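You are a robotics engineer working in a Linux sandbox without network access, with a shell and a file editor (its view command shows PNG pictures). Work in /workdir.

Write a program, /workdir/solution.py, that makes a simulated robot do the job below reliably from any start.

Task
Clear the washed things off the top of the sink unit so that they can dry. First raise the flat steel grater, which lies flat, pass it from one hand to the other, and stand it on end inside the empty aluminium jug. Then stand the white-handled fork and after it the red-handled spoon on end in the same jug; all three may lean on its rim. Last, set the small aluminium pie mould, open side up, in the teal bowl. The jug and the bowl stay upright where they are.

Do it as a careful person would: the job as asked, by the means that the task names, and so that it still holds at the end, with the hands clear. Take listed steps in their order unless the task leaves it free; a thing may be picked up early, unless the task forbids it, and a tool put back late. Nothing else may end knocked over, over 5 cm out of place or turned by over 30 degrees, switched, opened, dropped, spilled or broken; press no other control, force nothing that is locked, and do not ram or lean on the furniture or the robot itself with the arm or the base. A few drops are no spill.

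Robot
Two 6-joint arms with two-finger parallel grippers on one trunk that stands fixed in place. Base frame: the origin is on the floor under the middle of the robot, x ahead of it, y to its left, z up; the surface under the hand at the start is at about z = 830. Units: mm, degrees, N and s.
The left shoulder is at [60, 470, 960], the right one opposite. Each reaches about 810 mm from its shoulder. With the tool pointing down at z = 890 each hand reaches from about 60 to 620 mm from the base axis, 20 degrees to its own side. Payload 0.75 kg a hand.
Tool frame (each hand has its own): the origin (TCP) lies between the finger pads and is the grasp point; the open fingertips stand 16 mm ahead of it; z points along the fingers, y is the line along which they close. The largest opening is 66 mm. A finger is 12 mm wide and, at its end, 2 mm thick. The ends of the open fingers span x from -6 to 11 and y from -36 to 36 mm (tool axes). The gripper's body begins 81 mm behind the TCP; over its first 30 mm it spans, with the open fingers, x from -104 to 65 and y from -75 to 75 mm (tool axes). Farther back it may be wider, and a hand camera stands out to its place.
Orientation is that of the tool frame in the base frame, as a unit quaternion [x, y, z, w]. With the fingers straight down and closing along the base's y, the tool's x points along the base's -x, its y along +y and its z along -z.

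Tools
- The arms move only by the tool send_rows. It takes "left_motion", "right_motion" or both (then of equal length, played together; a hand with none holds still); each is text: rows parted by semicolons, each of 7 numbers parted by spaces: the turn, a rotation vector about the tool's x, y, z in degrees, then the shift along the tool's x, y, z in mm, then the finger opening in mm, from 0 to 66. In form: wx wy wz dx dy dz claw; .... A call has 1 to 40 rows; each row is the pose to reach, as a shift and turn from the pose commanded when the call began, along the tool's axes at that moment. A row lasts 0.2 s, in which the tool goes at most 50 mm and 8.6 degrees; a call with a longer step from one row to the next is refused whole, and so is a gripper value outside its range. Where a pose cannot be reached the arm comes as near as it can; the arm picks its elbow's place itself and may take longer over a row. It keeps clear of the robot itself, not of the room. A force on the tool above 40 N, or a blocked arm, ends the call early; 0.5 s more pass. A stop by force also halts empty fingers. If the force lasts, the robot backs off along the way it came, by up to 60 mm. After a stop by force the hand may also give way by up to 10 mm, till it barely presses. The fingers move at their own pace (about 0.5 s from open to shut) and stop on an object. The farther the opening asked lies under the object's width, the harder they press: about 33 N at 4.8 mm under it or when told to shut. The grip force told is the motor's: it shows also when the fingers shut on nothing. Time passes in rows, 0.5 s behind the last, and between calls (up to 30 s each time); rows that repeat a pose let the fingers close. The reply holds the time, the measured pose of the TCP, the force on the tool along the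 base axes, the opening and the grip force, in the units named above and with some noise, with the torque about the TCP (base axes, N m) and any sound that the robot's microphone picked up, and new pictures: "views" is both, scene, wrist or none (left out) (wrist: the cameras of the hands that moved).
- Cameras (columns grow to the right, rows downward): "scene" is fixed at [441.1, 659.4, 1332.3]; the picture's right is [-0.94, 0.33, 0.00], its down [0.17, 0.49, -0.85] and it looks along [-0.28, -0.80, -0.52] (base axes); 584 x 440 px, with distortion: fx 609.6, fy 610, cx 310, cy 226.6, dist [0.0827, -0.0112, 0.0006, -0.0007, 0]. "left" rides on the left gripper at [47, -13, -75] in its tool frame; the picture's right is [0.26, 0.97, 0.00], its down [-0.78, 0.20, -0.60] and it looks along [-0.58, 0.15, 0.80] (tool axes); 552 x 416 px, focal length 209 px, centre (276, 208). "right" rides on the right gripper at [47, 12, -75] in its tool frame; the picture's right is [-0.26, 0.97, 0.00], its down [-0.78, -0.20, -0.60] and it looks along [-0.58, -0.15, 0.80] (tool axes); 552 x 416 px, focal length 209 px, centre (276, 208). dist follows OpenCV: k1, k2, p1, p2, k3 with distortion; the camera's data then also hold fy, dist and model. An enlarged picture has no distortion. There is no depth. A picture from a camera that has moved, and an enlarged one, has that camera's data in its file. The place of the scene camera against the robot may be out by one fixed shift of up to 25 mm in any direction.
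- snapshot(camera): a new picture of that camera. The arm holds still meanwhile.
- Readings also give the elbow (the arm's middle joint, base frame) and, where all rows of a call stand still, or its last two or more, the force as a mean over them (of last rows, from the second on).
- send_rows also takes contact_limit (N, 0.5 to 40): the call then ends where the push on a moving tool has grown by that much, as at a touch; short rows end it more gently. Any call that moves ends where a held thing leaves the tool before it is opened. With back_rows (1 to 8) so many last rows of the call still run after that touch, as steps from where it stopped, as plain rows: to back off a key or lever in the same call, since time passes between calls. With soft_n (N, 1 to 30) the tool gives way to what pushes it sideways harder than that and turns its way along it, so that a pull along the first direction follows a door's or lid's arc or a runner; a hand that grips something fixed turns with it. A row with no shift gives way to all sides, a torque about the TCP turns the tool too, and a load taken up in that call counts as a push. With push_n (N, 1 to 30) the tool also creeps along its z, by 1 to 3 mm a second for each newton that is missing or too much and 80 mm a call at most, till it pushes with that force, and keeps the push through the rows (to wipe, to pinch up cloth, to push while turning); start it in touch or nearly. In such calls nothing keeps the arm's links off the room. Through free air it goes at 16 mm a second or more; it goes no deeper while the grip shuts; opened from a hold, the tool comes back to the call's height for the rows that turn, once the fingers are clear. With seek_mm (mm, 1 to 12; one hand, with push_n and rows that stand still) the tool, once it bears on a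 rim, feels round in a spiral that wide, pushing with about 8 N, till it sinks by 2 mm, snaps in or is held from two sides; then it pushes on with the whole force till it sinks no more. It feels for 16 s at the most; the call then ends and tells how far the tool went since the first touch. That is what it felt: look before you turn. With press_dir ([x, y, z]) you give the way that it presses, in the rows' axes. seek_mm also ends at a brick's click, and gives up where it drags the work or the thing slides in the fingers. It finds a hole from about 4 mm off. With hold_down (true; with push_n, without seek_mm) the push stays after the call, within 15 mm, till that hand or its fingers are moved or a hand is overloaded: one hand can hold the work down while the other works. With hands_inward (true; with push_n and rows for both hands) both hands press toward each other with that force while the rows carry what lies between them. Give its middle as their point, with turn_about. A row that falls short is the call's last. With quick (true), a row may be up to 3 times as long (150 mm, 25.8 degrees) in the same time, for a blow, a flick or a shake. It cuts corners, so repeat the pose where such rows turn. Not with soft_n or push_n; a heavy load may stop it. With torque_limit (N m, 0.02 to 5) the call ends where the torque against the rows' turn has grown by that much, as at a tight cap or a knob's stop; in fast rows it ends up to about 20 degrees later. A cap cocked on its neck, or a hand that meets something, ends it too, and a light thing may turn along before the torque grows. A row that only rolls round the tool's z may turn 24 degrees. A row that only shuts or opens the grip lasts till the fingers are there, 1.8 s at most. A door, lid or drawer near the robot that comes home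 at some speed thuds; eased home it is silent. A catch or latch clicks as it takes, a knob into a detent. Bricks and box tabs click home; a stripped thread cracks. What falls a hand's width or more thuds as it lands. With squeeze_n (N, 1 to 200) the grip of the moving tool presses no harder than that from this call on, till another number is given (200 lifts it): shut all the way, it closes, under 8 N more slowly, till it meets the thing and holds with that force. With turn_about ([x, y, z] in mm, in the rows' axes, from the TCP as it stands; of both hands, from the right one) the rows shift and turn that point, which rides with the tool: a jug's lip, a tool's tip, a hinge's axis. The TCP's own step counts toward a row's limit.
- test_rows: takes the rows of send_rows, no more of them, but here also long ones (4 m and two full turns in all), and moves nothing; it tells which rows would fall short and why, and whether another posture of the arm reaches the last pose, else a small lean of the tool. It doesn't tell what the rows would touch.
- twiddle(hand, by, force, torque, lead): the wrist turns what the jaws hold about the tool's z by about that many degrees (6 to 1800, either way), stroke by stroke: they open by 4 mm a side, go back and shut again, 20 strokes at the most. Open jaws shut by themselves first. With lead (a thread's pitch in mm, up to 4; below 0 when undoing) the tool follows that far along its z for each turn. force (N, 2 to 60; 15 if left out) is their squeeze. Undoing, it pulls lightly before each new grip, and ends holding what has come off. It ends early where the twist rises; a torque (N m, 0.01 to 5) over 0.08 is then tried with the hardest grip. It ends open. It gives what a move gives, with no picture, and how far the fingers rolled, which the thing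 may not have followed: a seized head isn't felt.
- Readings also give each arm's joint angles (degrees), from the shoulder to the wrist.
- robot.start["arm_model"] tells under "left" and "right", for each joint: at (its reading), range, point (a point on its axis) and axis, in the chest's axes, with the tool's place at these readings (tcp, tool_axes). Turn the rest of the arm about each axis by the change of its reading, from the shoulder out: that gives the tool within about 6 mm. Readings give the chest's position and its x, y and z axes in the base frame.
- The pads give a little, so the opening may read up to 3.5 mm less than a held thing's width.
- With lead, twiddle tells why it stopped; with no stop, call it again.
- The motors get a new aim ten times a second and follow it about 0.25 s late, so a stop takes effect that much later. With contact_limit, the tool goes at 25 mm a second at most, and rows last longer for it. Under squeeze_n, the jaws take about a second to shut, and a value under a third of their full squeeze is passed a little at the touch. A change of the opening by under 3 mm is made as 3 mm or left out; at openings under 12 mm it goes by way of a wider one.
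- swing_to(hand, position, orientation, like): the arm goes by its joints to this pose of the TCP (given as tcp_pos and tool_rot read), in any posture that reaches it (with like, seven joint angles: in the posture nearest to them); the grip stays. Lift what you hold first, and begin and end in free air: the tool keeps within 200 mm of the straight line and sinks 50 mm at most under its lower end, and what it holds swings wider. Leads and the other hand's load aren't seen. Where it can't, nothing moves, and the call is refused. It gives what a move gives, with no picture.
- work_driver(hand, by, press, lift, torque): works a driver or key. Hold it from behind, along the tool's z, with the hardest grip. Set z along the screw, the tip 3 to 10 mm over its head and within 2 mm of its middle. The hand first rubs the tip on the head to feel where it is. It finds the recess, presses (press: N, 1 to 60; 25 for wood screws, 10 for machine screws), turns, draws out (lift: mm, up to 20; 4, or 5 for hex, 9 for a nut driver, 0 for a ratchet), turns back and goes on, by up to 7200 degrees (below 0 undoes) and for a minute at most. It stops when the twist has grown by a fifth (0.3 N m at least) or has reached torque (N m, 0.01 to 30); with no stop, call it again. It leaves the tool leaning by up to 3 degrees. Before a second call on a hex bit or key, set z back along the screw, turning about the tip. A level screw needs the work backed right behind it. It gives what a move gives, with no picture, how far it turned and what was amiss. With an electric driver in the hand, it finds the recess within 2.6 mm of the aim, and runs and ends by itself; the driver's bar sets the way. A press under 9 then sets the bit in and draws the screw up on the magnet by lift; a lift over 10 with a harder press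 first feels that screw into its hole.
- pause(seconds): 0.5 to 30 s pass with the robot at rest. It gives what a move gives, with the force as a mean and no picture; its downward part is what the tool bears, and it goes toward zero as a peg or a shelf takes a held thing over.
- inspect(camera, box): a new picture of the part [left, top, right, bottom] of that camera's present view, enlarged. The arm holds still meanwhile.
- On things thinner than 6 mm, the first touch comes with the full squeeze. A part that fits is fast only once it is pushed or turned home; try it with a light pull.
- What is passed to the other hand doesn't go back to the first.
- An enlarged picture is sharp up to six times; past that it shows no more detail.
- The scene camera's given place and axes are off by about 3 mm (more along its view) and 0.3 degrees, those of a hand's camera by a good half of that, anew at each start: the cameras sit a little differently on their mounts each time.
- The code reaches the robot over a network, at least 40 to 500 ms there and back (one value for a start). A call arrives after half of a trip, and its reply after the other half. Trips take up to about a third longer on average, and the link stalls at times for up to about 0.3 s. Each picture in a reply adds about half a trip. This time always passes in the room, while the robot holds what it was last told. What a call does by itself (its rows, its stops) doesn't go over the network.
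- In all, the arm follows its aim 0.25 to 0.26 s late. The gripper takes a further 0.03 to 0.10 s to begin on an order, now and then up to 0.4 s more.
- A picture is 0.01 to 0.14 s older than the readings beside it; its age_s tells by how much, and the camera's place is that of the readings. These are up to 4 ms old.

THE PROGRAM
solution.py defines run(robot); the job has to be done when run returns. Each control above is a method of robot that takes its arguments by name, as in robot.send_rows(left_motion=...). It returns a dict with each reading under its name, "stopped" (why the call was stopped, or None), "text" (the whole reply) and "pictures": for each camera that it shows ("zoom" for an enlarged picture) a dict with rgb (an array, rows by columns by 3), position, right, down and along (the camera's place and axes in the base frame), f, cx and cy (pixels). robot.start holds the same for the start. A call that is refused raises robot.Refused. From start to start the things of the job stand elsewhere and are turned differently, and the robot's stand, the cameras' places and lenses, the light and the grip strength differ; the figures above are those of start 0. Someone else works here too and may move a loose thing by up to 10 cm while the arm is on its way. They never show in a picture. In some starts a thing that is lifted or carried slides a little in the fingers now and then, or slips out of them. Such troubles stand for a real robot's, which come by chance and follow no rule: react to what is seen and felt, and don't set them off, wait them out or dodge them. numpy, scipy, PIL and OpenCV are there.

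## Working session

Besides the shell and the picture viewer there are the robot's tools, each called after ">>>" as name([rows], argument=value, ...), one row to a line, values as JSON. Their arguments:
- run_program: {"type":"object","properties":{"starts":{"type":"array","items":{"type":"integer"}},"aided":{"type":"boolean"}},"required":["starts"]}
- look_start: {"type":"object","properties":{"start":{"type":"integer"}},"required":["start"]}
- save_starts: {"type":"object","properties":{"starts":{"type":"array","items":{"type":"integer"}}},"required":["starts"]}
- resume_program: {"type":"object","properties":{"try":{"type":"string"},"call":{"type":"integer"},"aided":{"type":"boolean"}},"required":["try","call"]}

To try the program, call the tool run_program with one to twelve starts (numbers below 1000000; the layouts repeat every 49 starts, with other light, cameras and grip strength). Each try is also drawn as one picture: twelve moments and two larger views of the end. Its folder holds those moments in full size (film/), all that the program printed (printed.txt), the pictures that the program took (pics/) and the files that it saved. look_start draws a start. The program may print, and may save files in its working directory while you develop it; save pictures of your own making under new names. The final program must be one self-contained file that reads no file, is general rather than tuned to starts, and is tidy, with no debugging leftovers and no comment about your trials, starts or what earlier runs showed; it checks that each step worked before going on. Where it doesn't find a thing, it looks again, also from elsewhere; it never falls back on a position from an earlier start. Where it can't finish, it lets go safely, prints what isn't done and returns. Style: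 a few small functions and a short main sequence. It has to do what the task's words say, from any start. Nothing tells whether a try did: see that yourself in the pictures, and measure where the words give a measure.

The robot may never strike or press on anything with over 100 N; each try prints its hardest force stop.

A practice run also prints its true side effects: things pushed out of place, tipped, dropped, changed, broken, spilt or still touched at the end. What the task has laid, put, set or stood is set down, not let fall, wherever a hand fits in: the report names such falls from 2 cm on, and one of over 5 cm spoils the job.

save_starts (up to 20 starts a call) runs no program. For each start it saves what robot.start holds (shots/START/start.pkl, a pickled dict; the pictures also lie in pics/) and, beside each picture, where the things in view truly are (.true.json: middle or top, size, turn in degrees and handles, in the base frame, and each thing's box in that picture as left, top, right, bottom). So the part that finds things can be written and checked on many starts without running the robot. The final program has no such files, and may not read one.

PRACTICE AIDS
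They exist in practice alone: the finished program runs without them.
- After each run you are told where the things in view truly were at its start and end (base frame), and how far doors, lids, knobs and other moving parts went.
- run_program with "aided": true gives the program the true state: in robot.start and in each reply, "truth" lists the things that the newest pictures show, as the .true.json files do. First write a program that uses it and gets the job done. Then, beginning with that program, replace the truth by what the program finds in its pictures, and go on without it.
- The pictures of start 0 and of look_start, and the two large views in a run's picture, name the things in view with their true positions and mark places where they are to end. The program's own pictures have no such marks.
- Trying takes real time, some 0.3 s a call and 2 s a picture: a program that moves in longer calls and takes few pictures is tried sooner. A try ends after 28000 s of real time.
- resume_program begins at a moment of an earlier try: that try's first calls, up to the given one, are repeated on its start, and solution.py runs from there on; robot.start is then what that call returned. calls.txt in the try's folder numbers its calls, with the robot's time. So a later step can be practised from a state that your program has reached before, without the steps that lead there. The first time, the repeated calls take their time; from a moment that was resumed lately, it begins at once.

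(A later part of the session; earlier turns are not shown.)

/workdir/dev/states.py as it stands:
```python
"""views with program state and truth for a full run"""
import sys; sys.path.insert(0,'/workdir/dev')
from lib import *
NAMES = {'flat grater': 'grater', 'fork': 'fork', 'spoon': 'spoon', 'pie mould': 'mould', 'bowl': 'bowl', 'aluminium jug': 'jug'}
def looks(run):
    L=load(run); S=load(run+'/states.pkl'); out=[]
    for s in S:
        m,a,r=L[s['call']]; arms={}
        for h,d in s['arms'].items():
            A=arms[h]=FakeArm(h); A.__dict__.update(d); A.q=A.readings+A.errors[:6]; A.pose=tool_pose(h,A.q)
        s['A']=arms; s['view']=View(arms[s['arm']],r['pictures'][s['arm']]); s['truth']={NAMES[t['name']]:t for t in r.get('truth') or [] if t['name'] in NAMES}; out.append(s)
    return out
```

View /workdir/v/m.png

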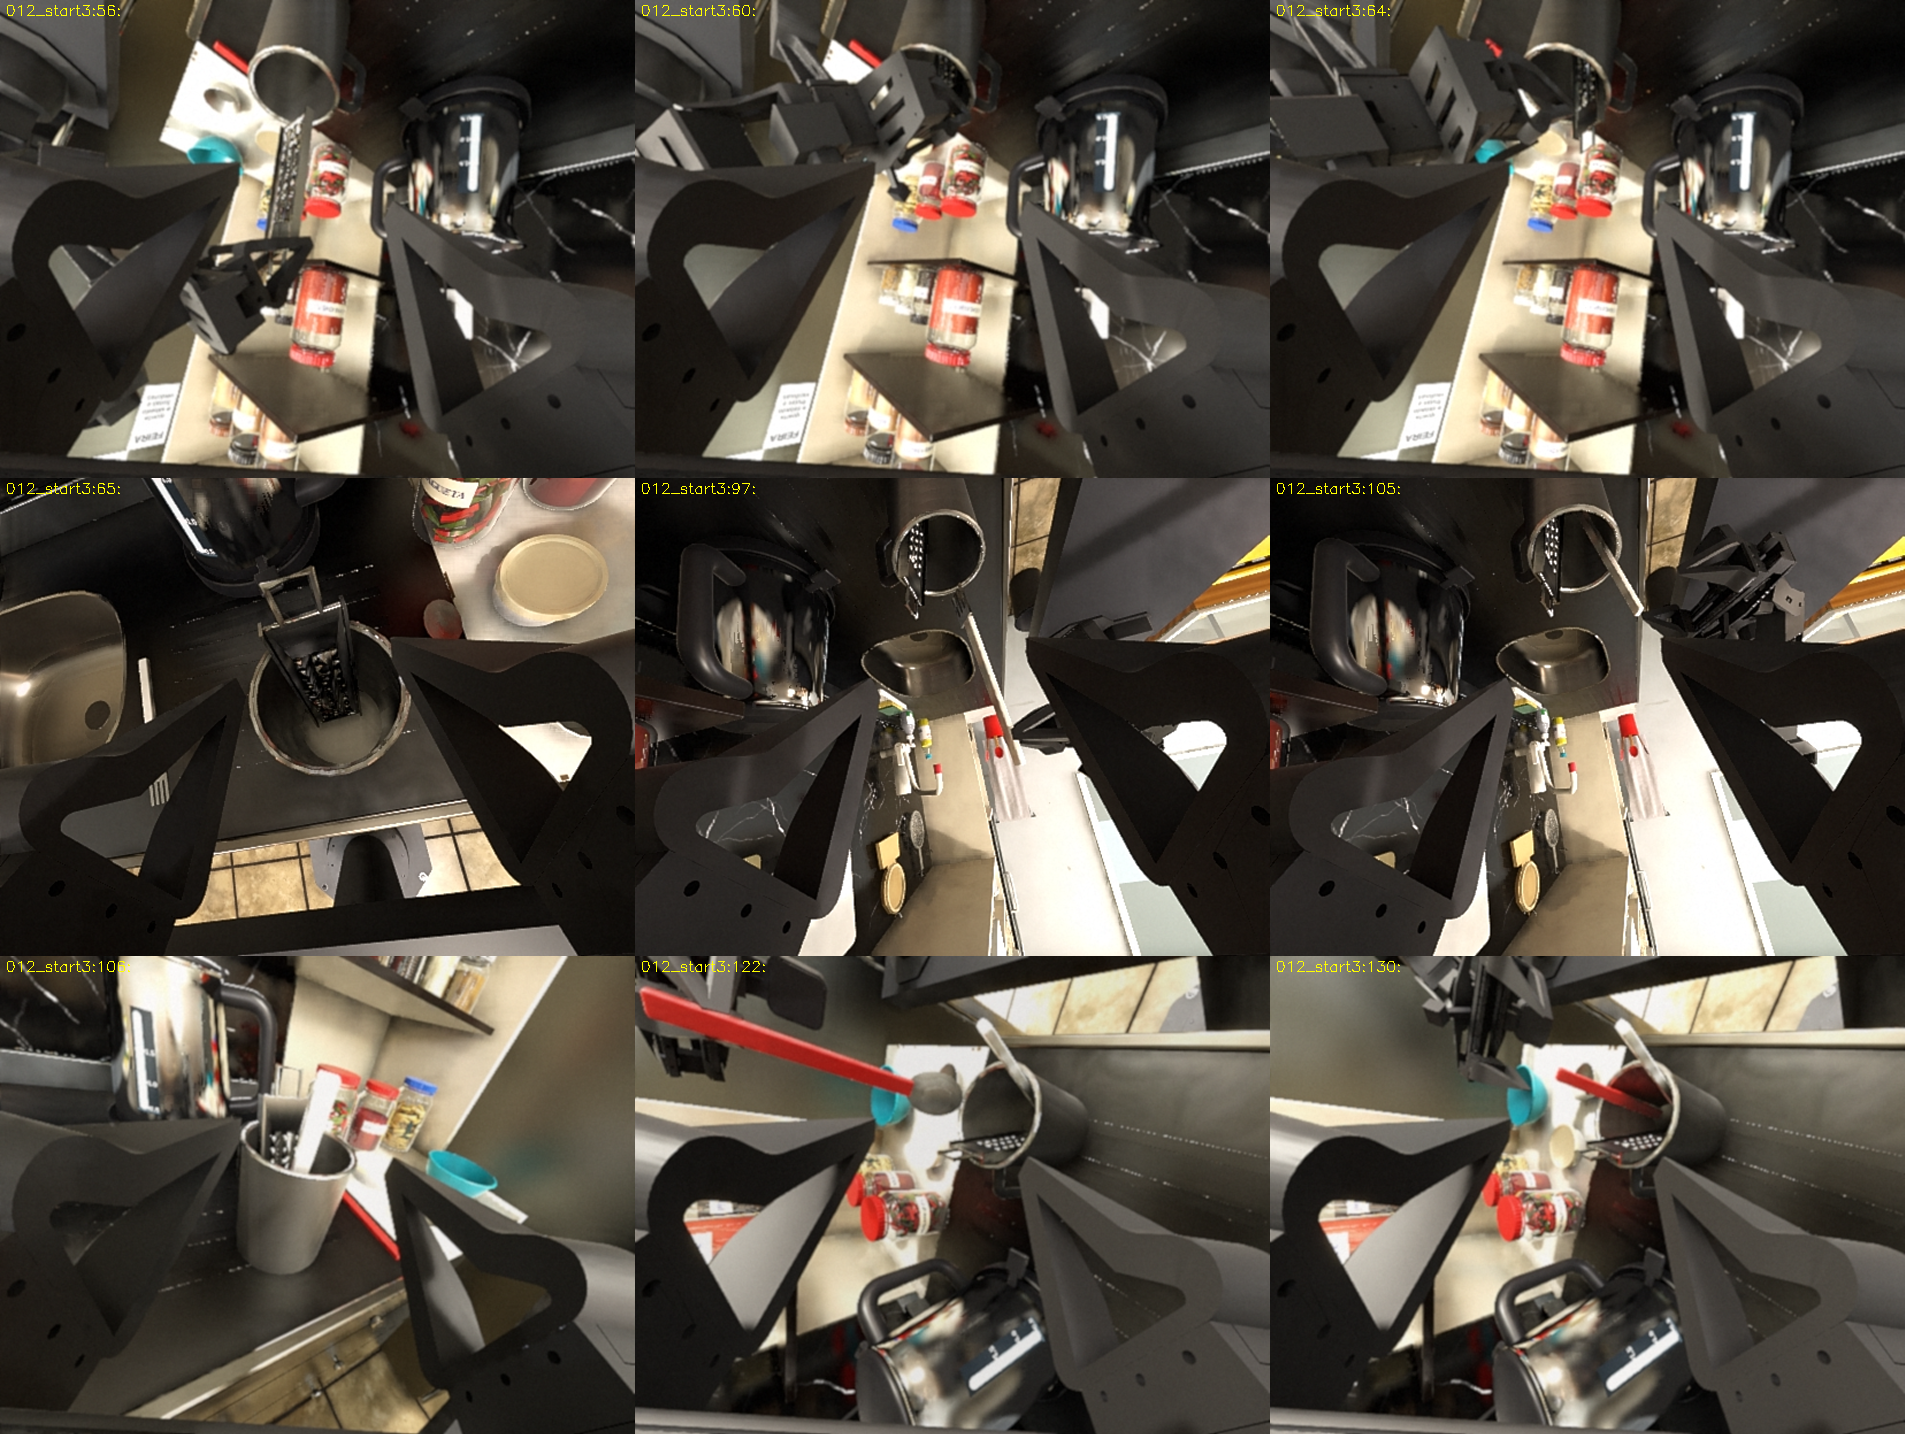

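```bash
cd /workdir; for r in 7 10 9; do echo == $r; grep -E "confirm|TROUBLE|find|pick|touch|gap" runs/012_start$r/log.txt | cut -c1-150 | tail -22; done
```

```text
== 7
[34 t127] touch [-0.1, -0.6, 2.6]
[36 t130] gap grater 46.9
[46 t159] gap grater 45.1
[57 t205] confirm jug 7.9 8.6 [-1.8, -0.2, 0.2]
[66 t219] pick left [0.0, 160.0, 0.0, -52.0, 0.0, 17.8] [0.0, 0.0, 0.0, 0.0, 0.0, 0.0]
[71 t243] confirm fork 6.1 5.0 [-5.1, -0.5, -3.2]
[71 t243] TROUBLE the fork is not where it was seen
[75 t247] find fork 7.4 1.4 [356.7, 188.1, 830.6]
[77 t252] find fork 10.0 10.0 [359.6, 188.1, 826.3]
[77 t252] pick left [0.0, 160.0, 0.0, -52.0, 0.0, 17.8] [0.0, 0.0, 0.0, 0.0, 0.0, 0.0]
[79 t259] confirm fork 6.0 5.0 [-5.8, -0.1, -2.1]
[79 t259] TROUBLE the fork is not where it was seen
[83 t263] find fork 7.3 0.0 [356.7, 188.4, 830.3]
[85 t268] find fork 10.0 10.0 [359.3, 188.1, 826.0]
[85 t268] pick left [0.0, 160.0, 0.0, -52.0, 0.0, 17.8] [0.0, 0.0, 0.0, 0.0, 0.0, 0.0]
[87 t274] confirm fork 6.0 5.0 [-6.4, -0.8, -3.8]
[87 t274] TROUBLE the fork is not where it was seen
[91 t278] find fork 7.4 0.0 [357.2, 188.4, 830.6]
[93 t283] find fork 9.8 8.6 [359.2, 187.9, 826.6]
[93 t283] pick left [0.0, 160.0, 0.0, -52.0, 0.0, 17.8] [0.0, 0.0, 0.0, 0.0, 0.0, 0.0]
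[95 t289] confirm fork 6.5 5.6 [-6.2, -0.3, -3.9]
[95 t289] TROUBLE the fork is not where it was seen
== 10
[27 t96] pick left [0.0, 180.0, 0.0, -15.0, 0.0, 15.0] [0.0, 0.0, 0.0, 0.0, 0.0, 0.0]
[30 t122] confirm grater 7.8 10.0 [0.3, -0.1, 0.7]
[32 t125] confirm grater 6.6 9.4 [-0.6, 0.0, -0.3]
[33 t129] touch [-0.6, 0.6, 2.0]
[35 t133] gap grater 47.1
[45 t163] gap grater 45.1
[56 t212] confirm jug 8.2 9.0 [-1.3, -0.6, 0.2]
[65 t229] pick left [0.0, 160.0, 0.0, -36.0, 0.0, 17.8] [0.0, 0.0, 0.0, 0.0, 0.0, 0.0]
[70 t253] confirm fork 7.9 10.0 [-4.0, -0.9, -1.6]
[72 t257] confirm fork 6.3 10.0 [-0.7, -0.0, -1.0]
[72 t257] TROUBLE the fork is not where it was seen
[79 t270] find fork 10.0 10.0 [379.5, 165.7, 825.7]
[79 t270] pick left [0.0, 160.0, 0.0, -36.0, 0.0, 17.8] [0.0, 0.0, 0.0, 0.0, 0.0, 0.0]
[81 t274] confirm fork 6.0 8.3 [-3.2, -2.7, -0.5]
[81 t274] TROUBLE the fork is not where it was seen
[85 t279] find fork 7.7 5.7 [580.8, -16.7, 830.3]
[85 t279] TROUBLE there is no room to take the fork
[87 t279] TROUBLE there is no room to take the fork
== 9
[55 t186] confirm jug 7.6 8.4 [-0.1, 4.6, 6.6]
[64 t199] pick left [0.0, 160.0, 0.0, -52.0, 0.0, 17.8] [0.0, 0.0, 0.0, 0.0, 0.0, 0.0]
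[68 t219] confirm fork 10.0 10.0 [-0.2, -1.6, 0.0]
[70 t223] confirm fork 10.0 10.0 [0.4, 0.1, -0.2]
[71 t226] touch [0.7, 2.5, 8.8]
[72 t227] TROUBLE left arm: stopped in row 2 (left hand): the force on the tool passed its limit at 50 N (the readings are from after the stop); the c
[77 t235] pick left [0.0, 160.0, 0.0, -52.0, 0.0, 17.8] [0.0, 0.0, 0.0, 0.0, 0.0, 0.0]
[79 t236] confirm fork 10.0 10.0 [-0.2, -0.3, -0.2]
[81 t240] confirm fork 10.0 10.0 [0.4, 0.4, -0.2]
[82 t243] touch [-0.1, 2.2, 9.4]
[83 t244] TROUBLE left arm: stopped in row 1 (left hand): the force on the tool passed its limit at 41 N (the readings are from after the stop); the c
[88 t252] pick left [0.0, 160.0, 0.0, -52.0, 0.0, 17.8] [0.0, 0.0, 0.0, 0.0, 0.0, 0.0]
[90 t254] confirm fork 10.0 10.0 [-0.4, -0.1, 0.0]
[92 t258] confirm fork 10.0 10.0 [0.2, -0.0, -0.3]
[93 t261] touch [1.3, 0.9, 9.2]
[94 t262] TROUBLE left arm: stopped in row 2 (left hand): the force on the tool passed its limit at 47 N (the readings are from after the stop); the c
[99 t269] pick left [0.0, 160.0, 0.0, -52.0, 0.0, 17.8] [0.0, 0.0, 0.0, 0.0, 0.0, 0.0]
[101 t272] confirm fork 10.0 10.0 [-0.1, 0.0, -0.2]
[103 t275] confirm fork 10.0 10.0 [0.2, -0.4, -0.3]
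[104 t278] touch [1.0, 1.1, 8.4]
[106 t281] gap fork 0.0
[106 t281] TROUBLE the left hand missed the fork
```

```bash
cd /workdir; python3 dev/show.py 012_start7:71:fork 012_start7:75:fork 012_start10:70:fork 012_start10:72:fork 012_start10:81:fork 012_start9:70:fork; echo done
```

```text
done
```

View /workdir/v/m.png

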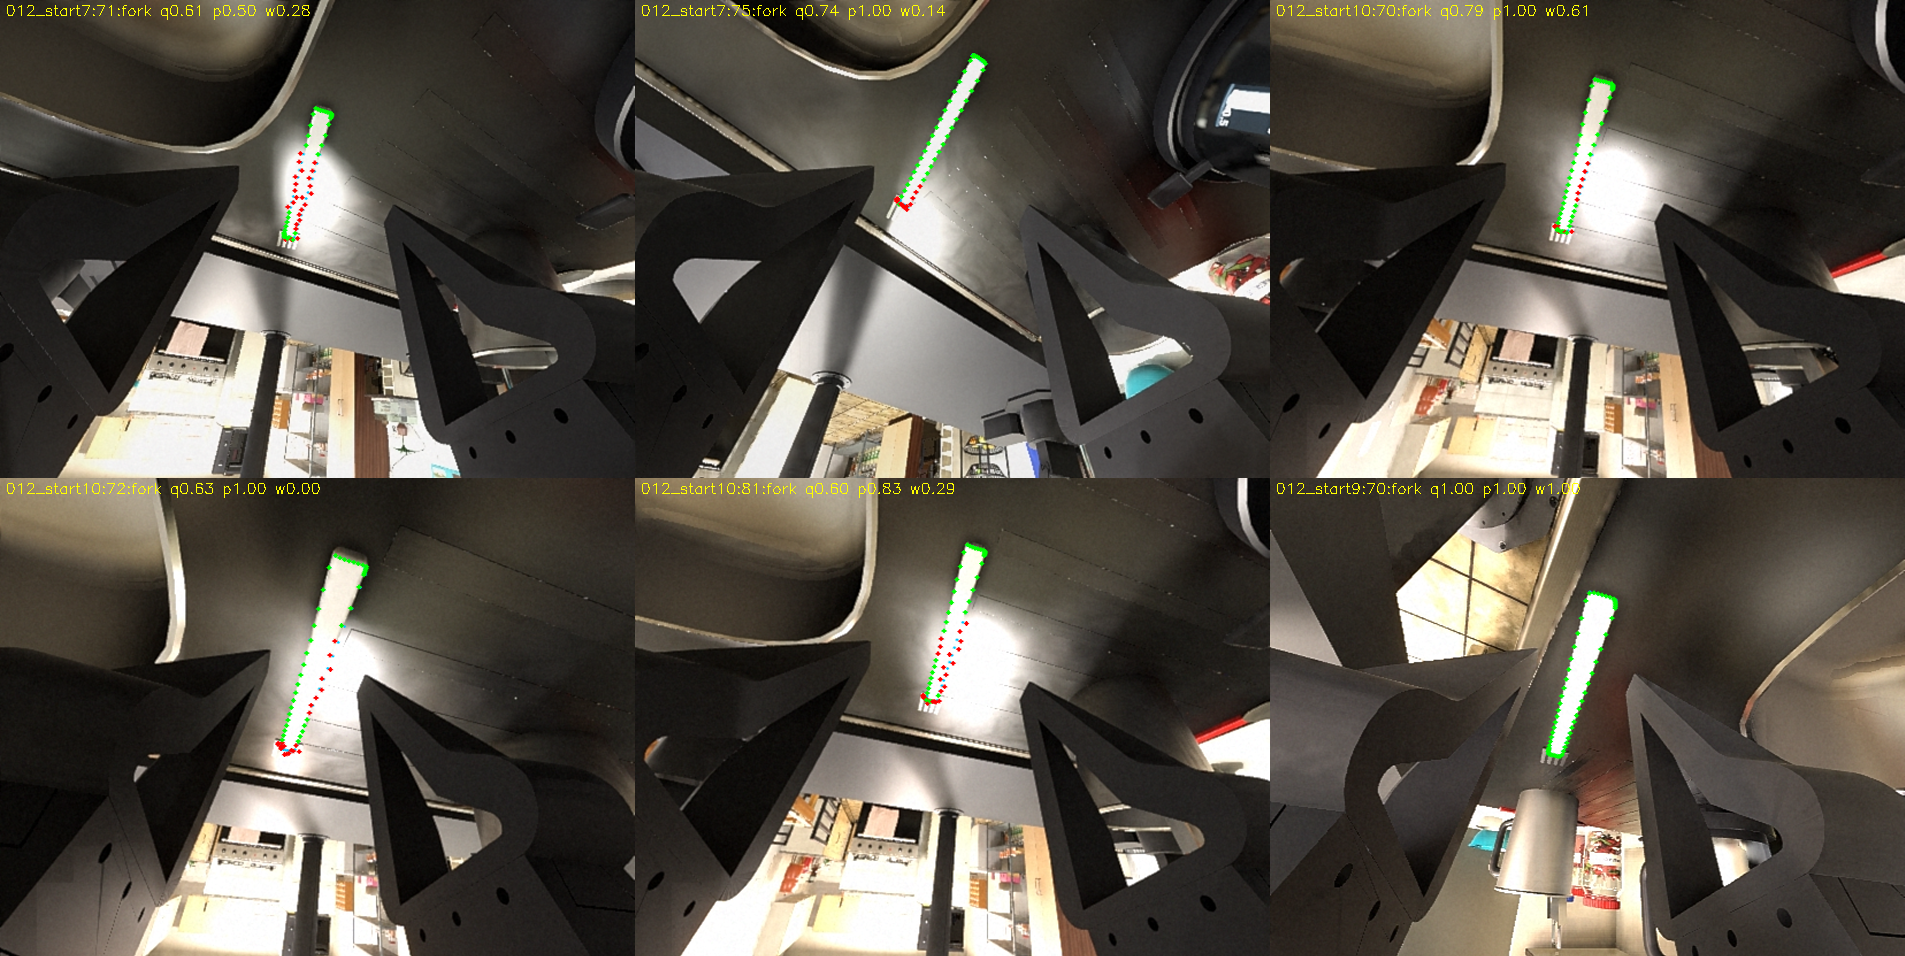

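```bash
cd /workdir; for r in 011_start0 011_start1 011_start2 012_start8 012_start3; do echo $r; grep -E "confirm bowl|true mould" runs/$r/log.txt | cut -c1-130 | tail -5; done; grep -h "touch" runs/01[12]*/log.txt | awk '{print $NF}' | tr -d ']' | sort -n | tr '\n' ' '; echo; grep -hE " (via|at) " runs/01[12]*/log.txt | cut -d' ' -f3- | paste - - | head -50 | tr '\n' ';'
```

```text
011_start0
[121 t361]   true mould age 0 [272.0, -284.0, 842.0] yaw 31.0 tilt 0 z [830.0, 853.0] est-true [0.0, 0.0, 0.0]
[125 t366]   true mould age 0 [271.0, -284.0, 891.0] yaw 31.0 tilt 0 z [879.0, 902.0] est-true [0.7, 1.2, -0.4]
[128 t377]   true mould age 0 [320.0, -463.0, 918.0] yaw -109.0 tilt 1 z [906.0, 930.0] est-true [-12.8, -4.2, 0.4]
[131 t382]   true mould age 0 [319.0, -463.0, 849.0] yaw -109.0 tilt 1 z [837.0, 861.0] est-true [-12.8, -4.4, -0.0]
[135 t390]   true mould age 0 [318.0, -463.0, 846.0] yaw -109.0 tilt 0 z [834.0, 857.0] est-true [-11.8, -4.4, 3.0]
011_start1
[123 t361]   true mould age 0 [308.0, -237.0, 842.0] yaw -178.0 tilt 0 z [830.0, 853.0] est-true [0.0, 0.0, 0.0]
[127 t366]   true mould age 0 [306.0, -238.0, 893.0] yaw -178.0 tilt 0 z [881.0, 905.0] est-true [1.0, 0.8, -0.7]
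[130 t372]   true mould age 0 [399.0, -441.0, 916.0] yaw -178.0 tilt 1 z [904.0, 929.0] est-true [-1.1, 1.2, 1.3]
[133 t376]   true mould age 0 [400.0, -442.0, 848.0] yaw -178.0 tilt 1 z [836.0, 860.0] est-true [-1.0, 0.9, 0.3]
[137 t383]   true mould age 0 [398.0, -442.0, 846.0] yaw -178.0 tilt 0 z [834.0, 857.0] est-true [1.0, 0.9, 2.3]
011_start2
[126 t366]   true mould age 0 [295.0, -279.0, 842.0] yaw 25.0 tilt 0 z [830.0, 853.0] est-true [1.0, 1.0, 0.0]
[130 t370]   true mould age 0 [293.0, -282.0, 892.0] yaw 25.0 tilt 1 z [880.0, 904.0] est-true [1.3, 2.9, -1.5]
[133 t376]   true mould age 0 [347.0, -473.0, 917.0] yaw -15.0 tilt 1 z [905.0, 929.0] est-true [1.5, 3.9, -0.6]
[136 t381]   true mould age 0 [345.0, -475.0, 848.0] yaw -15.0 tilt 1 z [836.0, 860.0] est-true [2.2, 3.3, 0.2]
[140 t387]   true mould age 0 [344.0, -474.0, 846.0] yaw -15.0 tilt 0 z [834.0, 857.0] est-true [3.2, 2.3, 2.2]
012_start8
[126 t364]   true mould age 0 [288.0, -287.0, 892.0] yaw -78.0 tilt 2 z [880.0, 905.0] est-true [-3.3, -0.8, -0.9]
[130 t378] confirm bowl 6.2 5.1 [-1.9, 1.8, 0.6]
[130 t378]   true mould age 0 [325.0, -484.0, 917.0] yaw 103.0 tilt 2 z [904.0, 930.0] est-true [-4.4, -1.1, -0.2]
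[133 t383]   true mould age 0 [325.0, -485.0, 846.0] yaw 102.0 tilt 2 z [833.0, 859.0] est-true [-4.1, -1.7, -0.6]
[137 t390]   true mould age 0 [327.0, -485.0, 846.0] yaw 101.0 tilt 0 z [834.0, 857.0] est-true [-6.1, -1.7, -0.6]
012_start3
[141 t395]   true mould age 0 [339.0, -250.0, 890.0] yaw -143.0 tilt 0 z [879.0, 902.0] est-true [2.3, 2.0, -0.3]
[144 t401] confirm bowl 6.5 3.8 [-0.9, 0.1, -0.7]
[144 t401]   true mould age 0 [399.0, -419.0, 918.0] yaw -146.0 tilt 1 z [906.0, 931.0] est-true [3.1, 2.1, 0.2]
[147 t406]   true mould age 0 [397.0, -420.0, 847.0] yaw -146.0 tilt 0 z [835.0, 858.0] est-true [2.7, 1.9, -0.6]
[151 t413]   true mould age 0 [396.0, -419.0, 846.0] yaw -146.0 tilt 0 z [834.0, 857.0] est-true [3.7, 0.9, 0.4]
2.0 2.3 2.5 2.6 2.7 2.8 2.8 2.9 3.0 3.4 3.5 3.6 3.8 4.0 4.4 5.0 5.0 5.1 5.1 5.7 8.4 8.8 9.2 9.4 
via [-0.6, 0.0, 1.2]	at [-0.9, -0.5, 2.3];via [-2.8, -0.2, -1.5]	at [0.5, 1.2, -0.4];via [1.1, -1.7, 1.8]	at [0.5, 0.7, 1.4];via [-1.6, 0.7, -5.9]	at [1.4, -0.7, 2.7];via [1.7, -1.1, 0.3]	at [1.7, 1.4, 0.6];via [-1.1, 0.8, 1.2]	at [-0.2, 1.1, 3.6];via [1.4, -0.9, 0.3]	at [-2.0, 0.5, 0.7];via [1.8, -0.1, 1.2]	at [-0.4, -0.4, -0.9];via [-1.2, -2.7, 0.1]	at [1.1, 0.7, 1.0];via [-1.2, -0.2, -1.2]	at [-1.0, -1.3, 4.3];via [1.7, -1.4, 0.3]	at [0.8, 1.2, -1.7];via [0.4, 0.0, 1.7]	at [-0.3, 1.3, -1.5];via [2.2, 1.8, -0.6]	at [0.3, 1.7, 4.6];via [1.7, -1.1, -1.3]	at [0.3, 0.2, 1.1];via [0.3, -1.1, -4.4]	at [1.2, 1.2, 6.4];via [-2.0, 2.9, 0.7]	at [1.4, 0.1, 0.5];via [0.8, 1.1, 1.5]	at [-0.3, -0.3, 0.4];via [0.2, -0.2, 0.5]	at [1.1, 0.9, 0.3];via [-0.9, -0.1, 0.9]	at [-0.8, -0.6, 3.3];via [-2.0, 0.5, -1.3]	at [0.8, 0.1, 0.0];via [3.5, -1.5, 2.8]	at [4.5, 0.3, 14.0];via [-0.7, -0.2, 1.3]	at [-0.9, -0.3, 2.2];via [2.5, -0.9, 1.8]	at [0.1, -0.1, 0.9];via [-1.5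, 0.4, 1.1]	at [-1.9, 1.3, 2.6];via [-0.2, 0.1, 1.6]	at [-0.7, 1.0, 1.8];via [-1.3, -1.7, 0.0]	at [1.5, 2.1, 1.3];via [1.7, -1.5, 1.3]	at [-1.0, -0.3, 0.2];via [0.4, 0.1, 1.7]	at [0.2, -1.7, 5.7];via [0.7, -0.8, -0.2]	at [0.2, 0.6, 0.9];via [0.1, 1.6, 2.7]	at [0.8, 0.6, 6.5];via [-1.3, 0.5, -2.2]	at [2.3, -1.9, 5.2];via [0.2, 1.2, -0.0]	at [0.8, -0.3, 0.3];via [1.2, -0.8, 1.2]	at [1.1, 0.5, 1.8];via [0.4, 0.2, 0.1]	at [-0.1, -0.8, -0.1];via [0.0, 0.1, -1.2]	at [0.6, 0.1, 4.9];via [2.8, 1.3, -0.1]	at [-1.6, -1.2, -0.9];via [0.4, 1.6, 4.9]	at [-0.7, 0.5, -0.9];via [-0.9, -2.9, 0.2]	at [-0.1, 1.2, 0.4];via [-1.2, 0.5, -0.1]	at [0.5, 0.2, -1.7];via [-1.8, 0.3, 7.1]	at [0.1, 0.7, 3.0];via [1.0, -1.4, 0.6]	at [1.0, 1.6, 4.0];via [-0.0, 2.4, 2.8]	at [-0.4, -0.8, 0.7];via [0.3, 0.3, -3.1]	at [0.3, -0.1, -0.8];via [2.0, -2.7, 4.5]	at [-2.1, 1.8, 1.8];via [-1.2, -2.1, 2.8]	at [-1.1, -1.1, -0.5];via [1.8, -0.4, -0.7]	at [-0.3, -0.8, 0.4];via [1.0, 0.6, 1.9]	via [0.2, 0.3, -0.9];at [0.5, 0.2, -0.2]	via [-1.4, -0.7, -0.6];at [0.7, 0.5, 0.4]	via [3.3, 1.7, 8.6];at [2.0, 0.8, 6.0]	via [-0.7, 0.4, -1.4];
```

```bash
cd /workdir; python3 dev/show.py 012_start3:141: 012_start3:144:bowl 012_start3:151:mould 012_start8:130:bowl 012_start8:137:mould 011_start0:128:bowl; echo done
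```

```text
done
```

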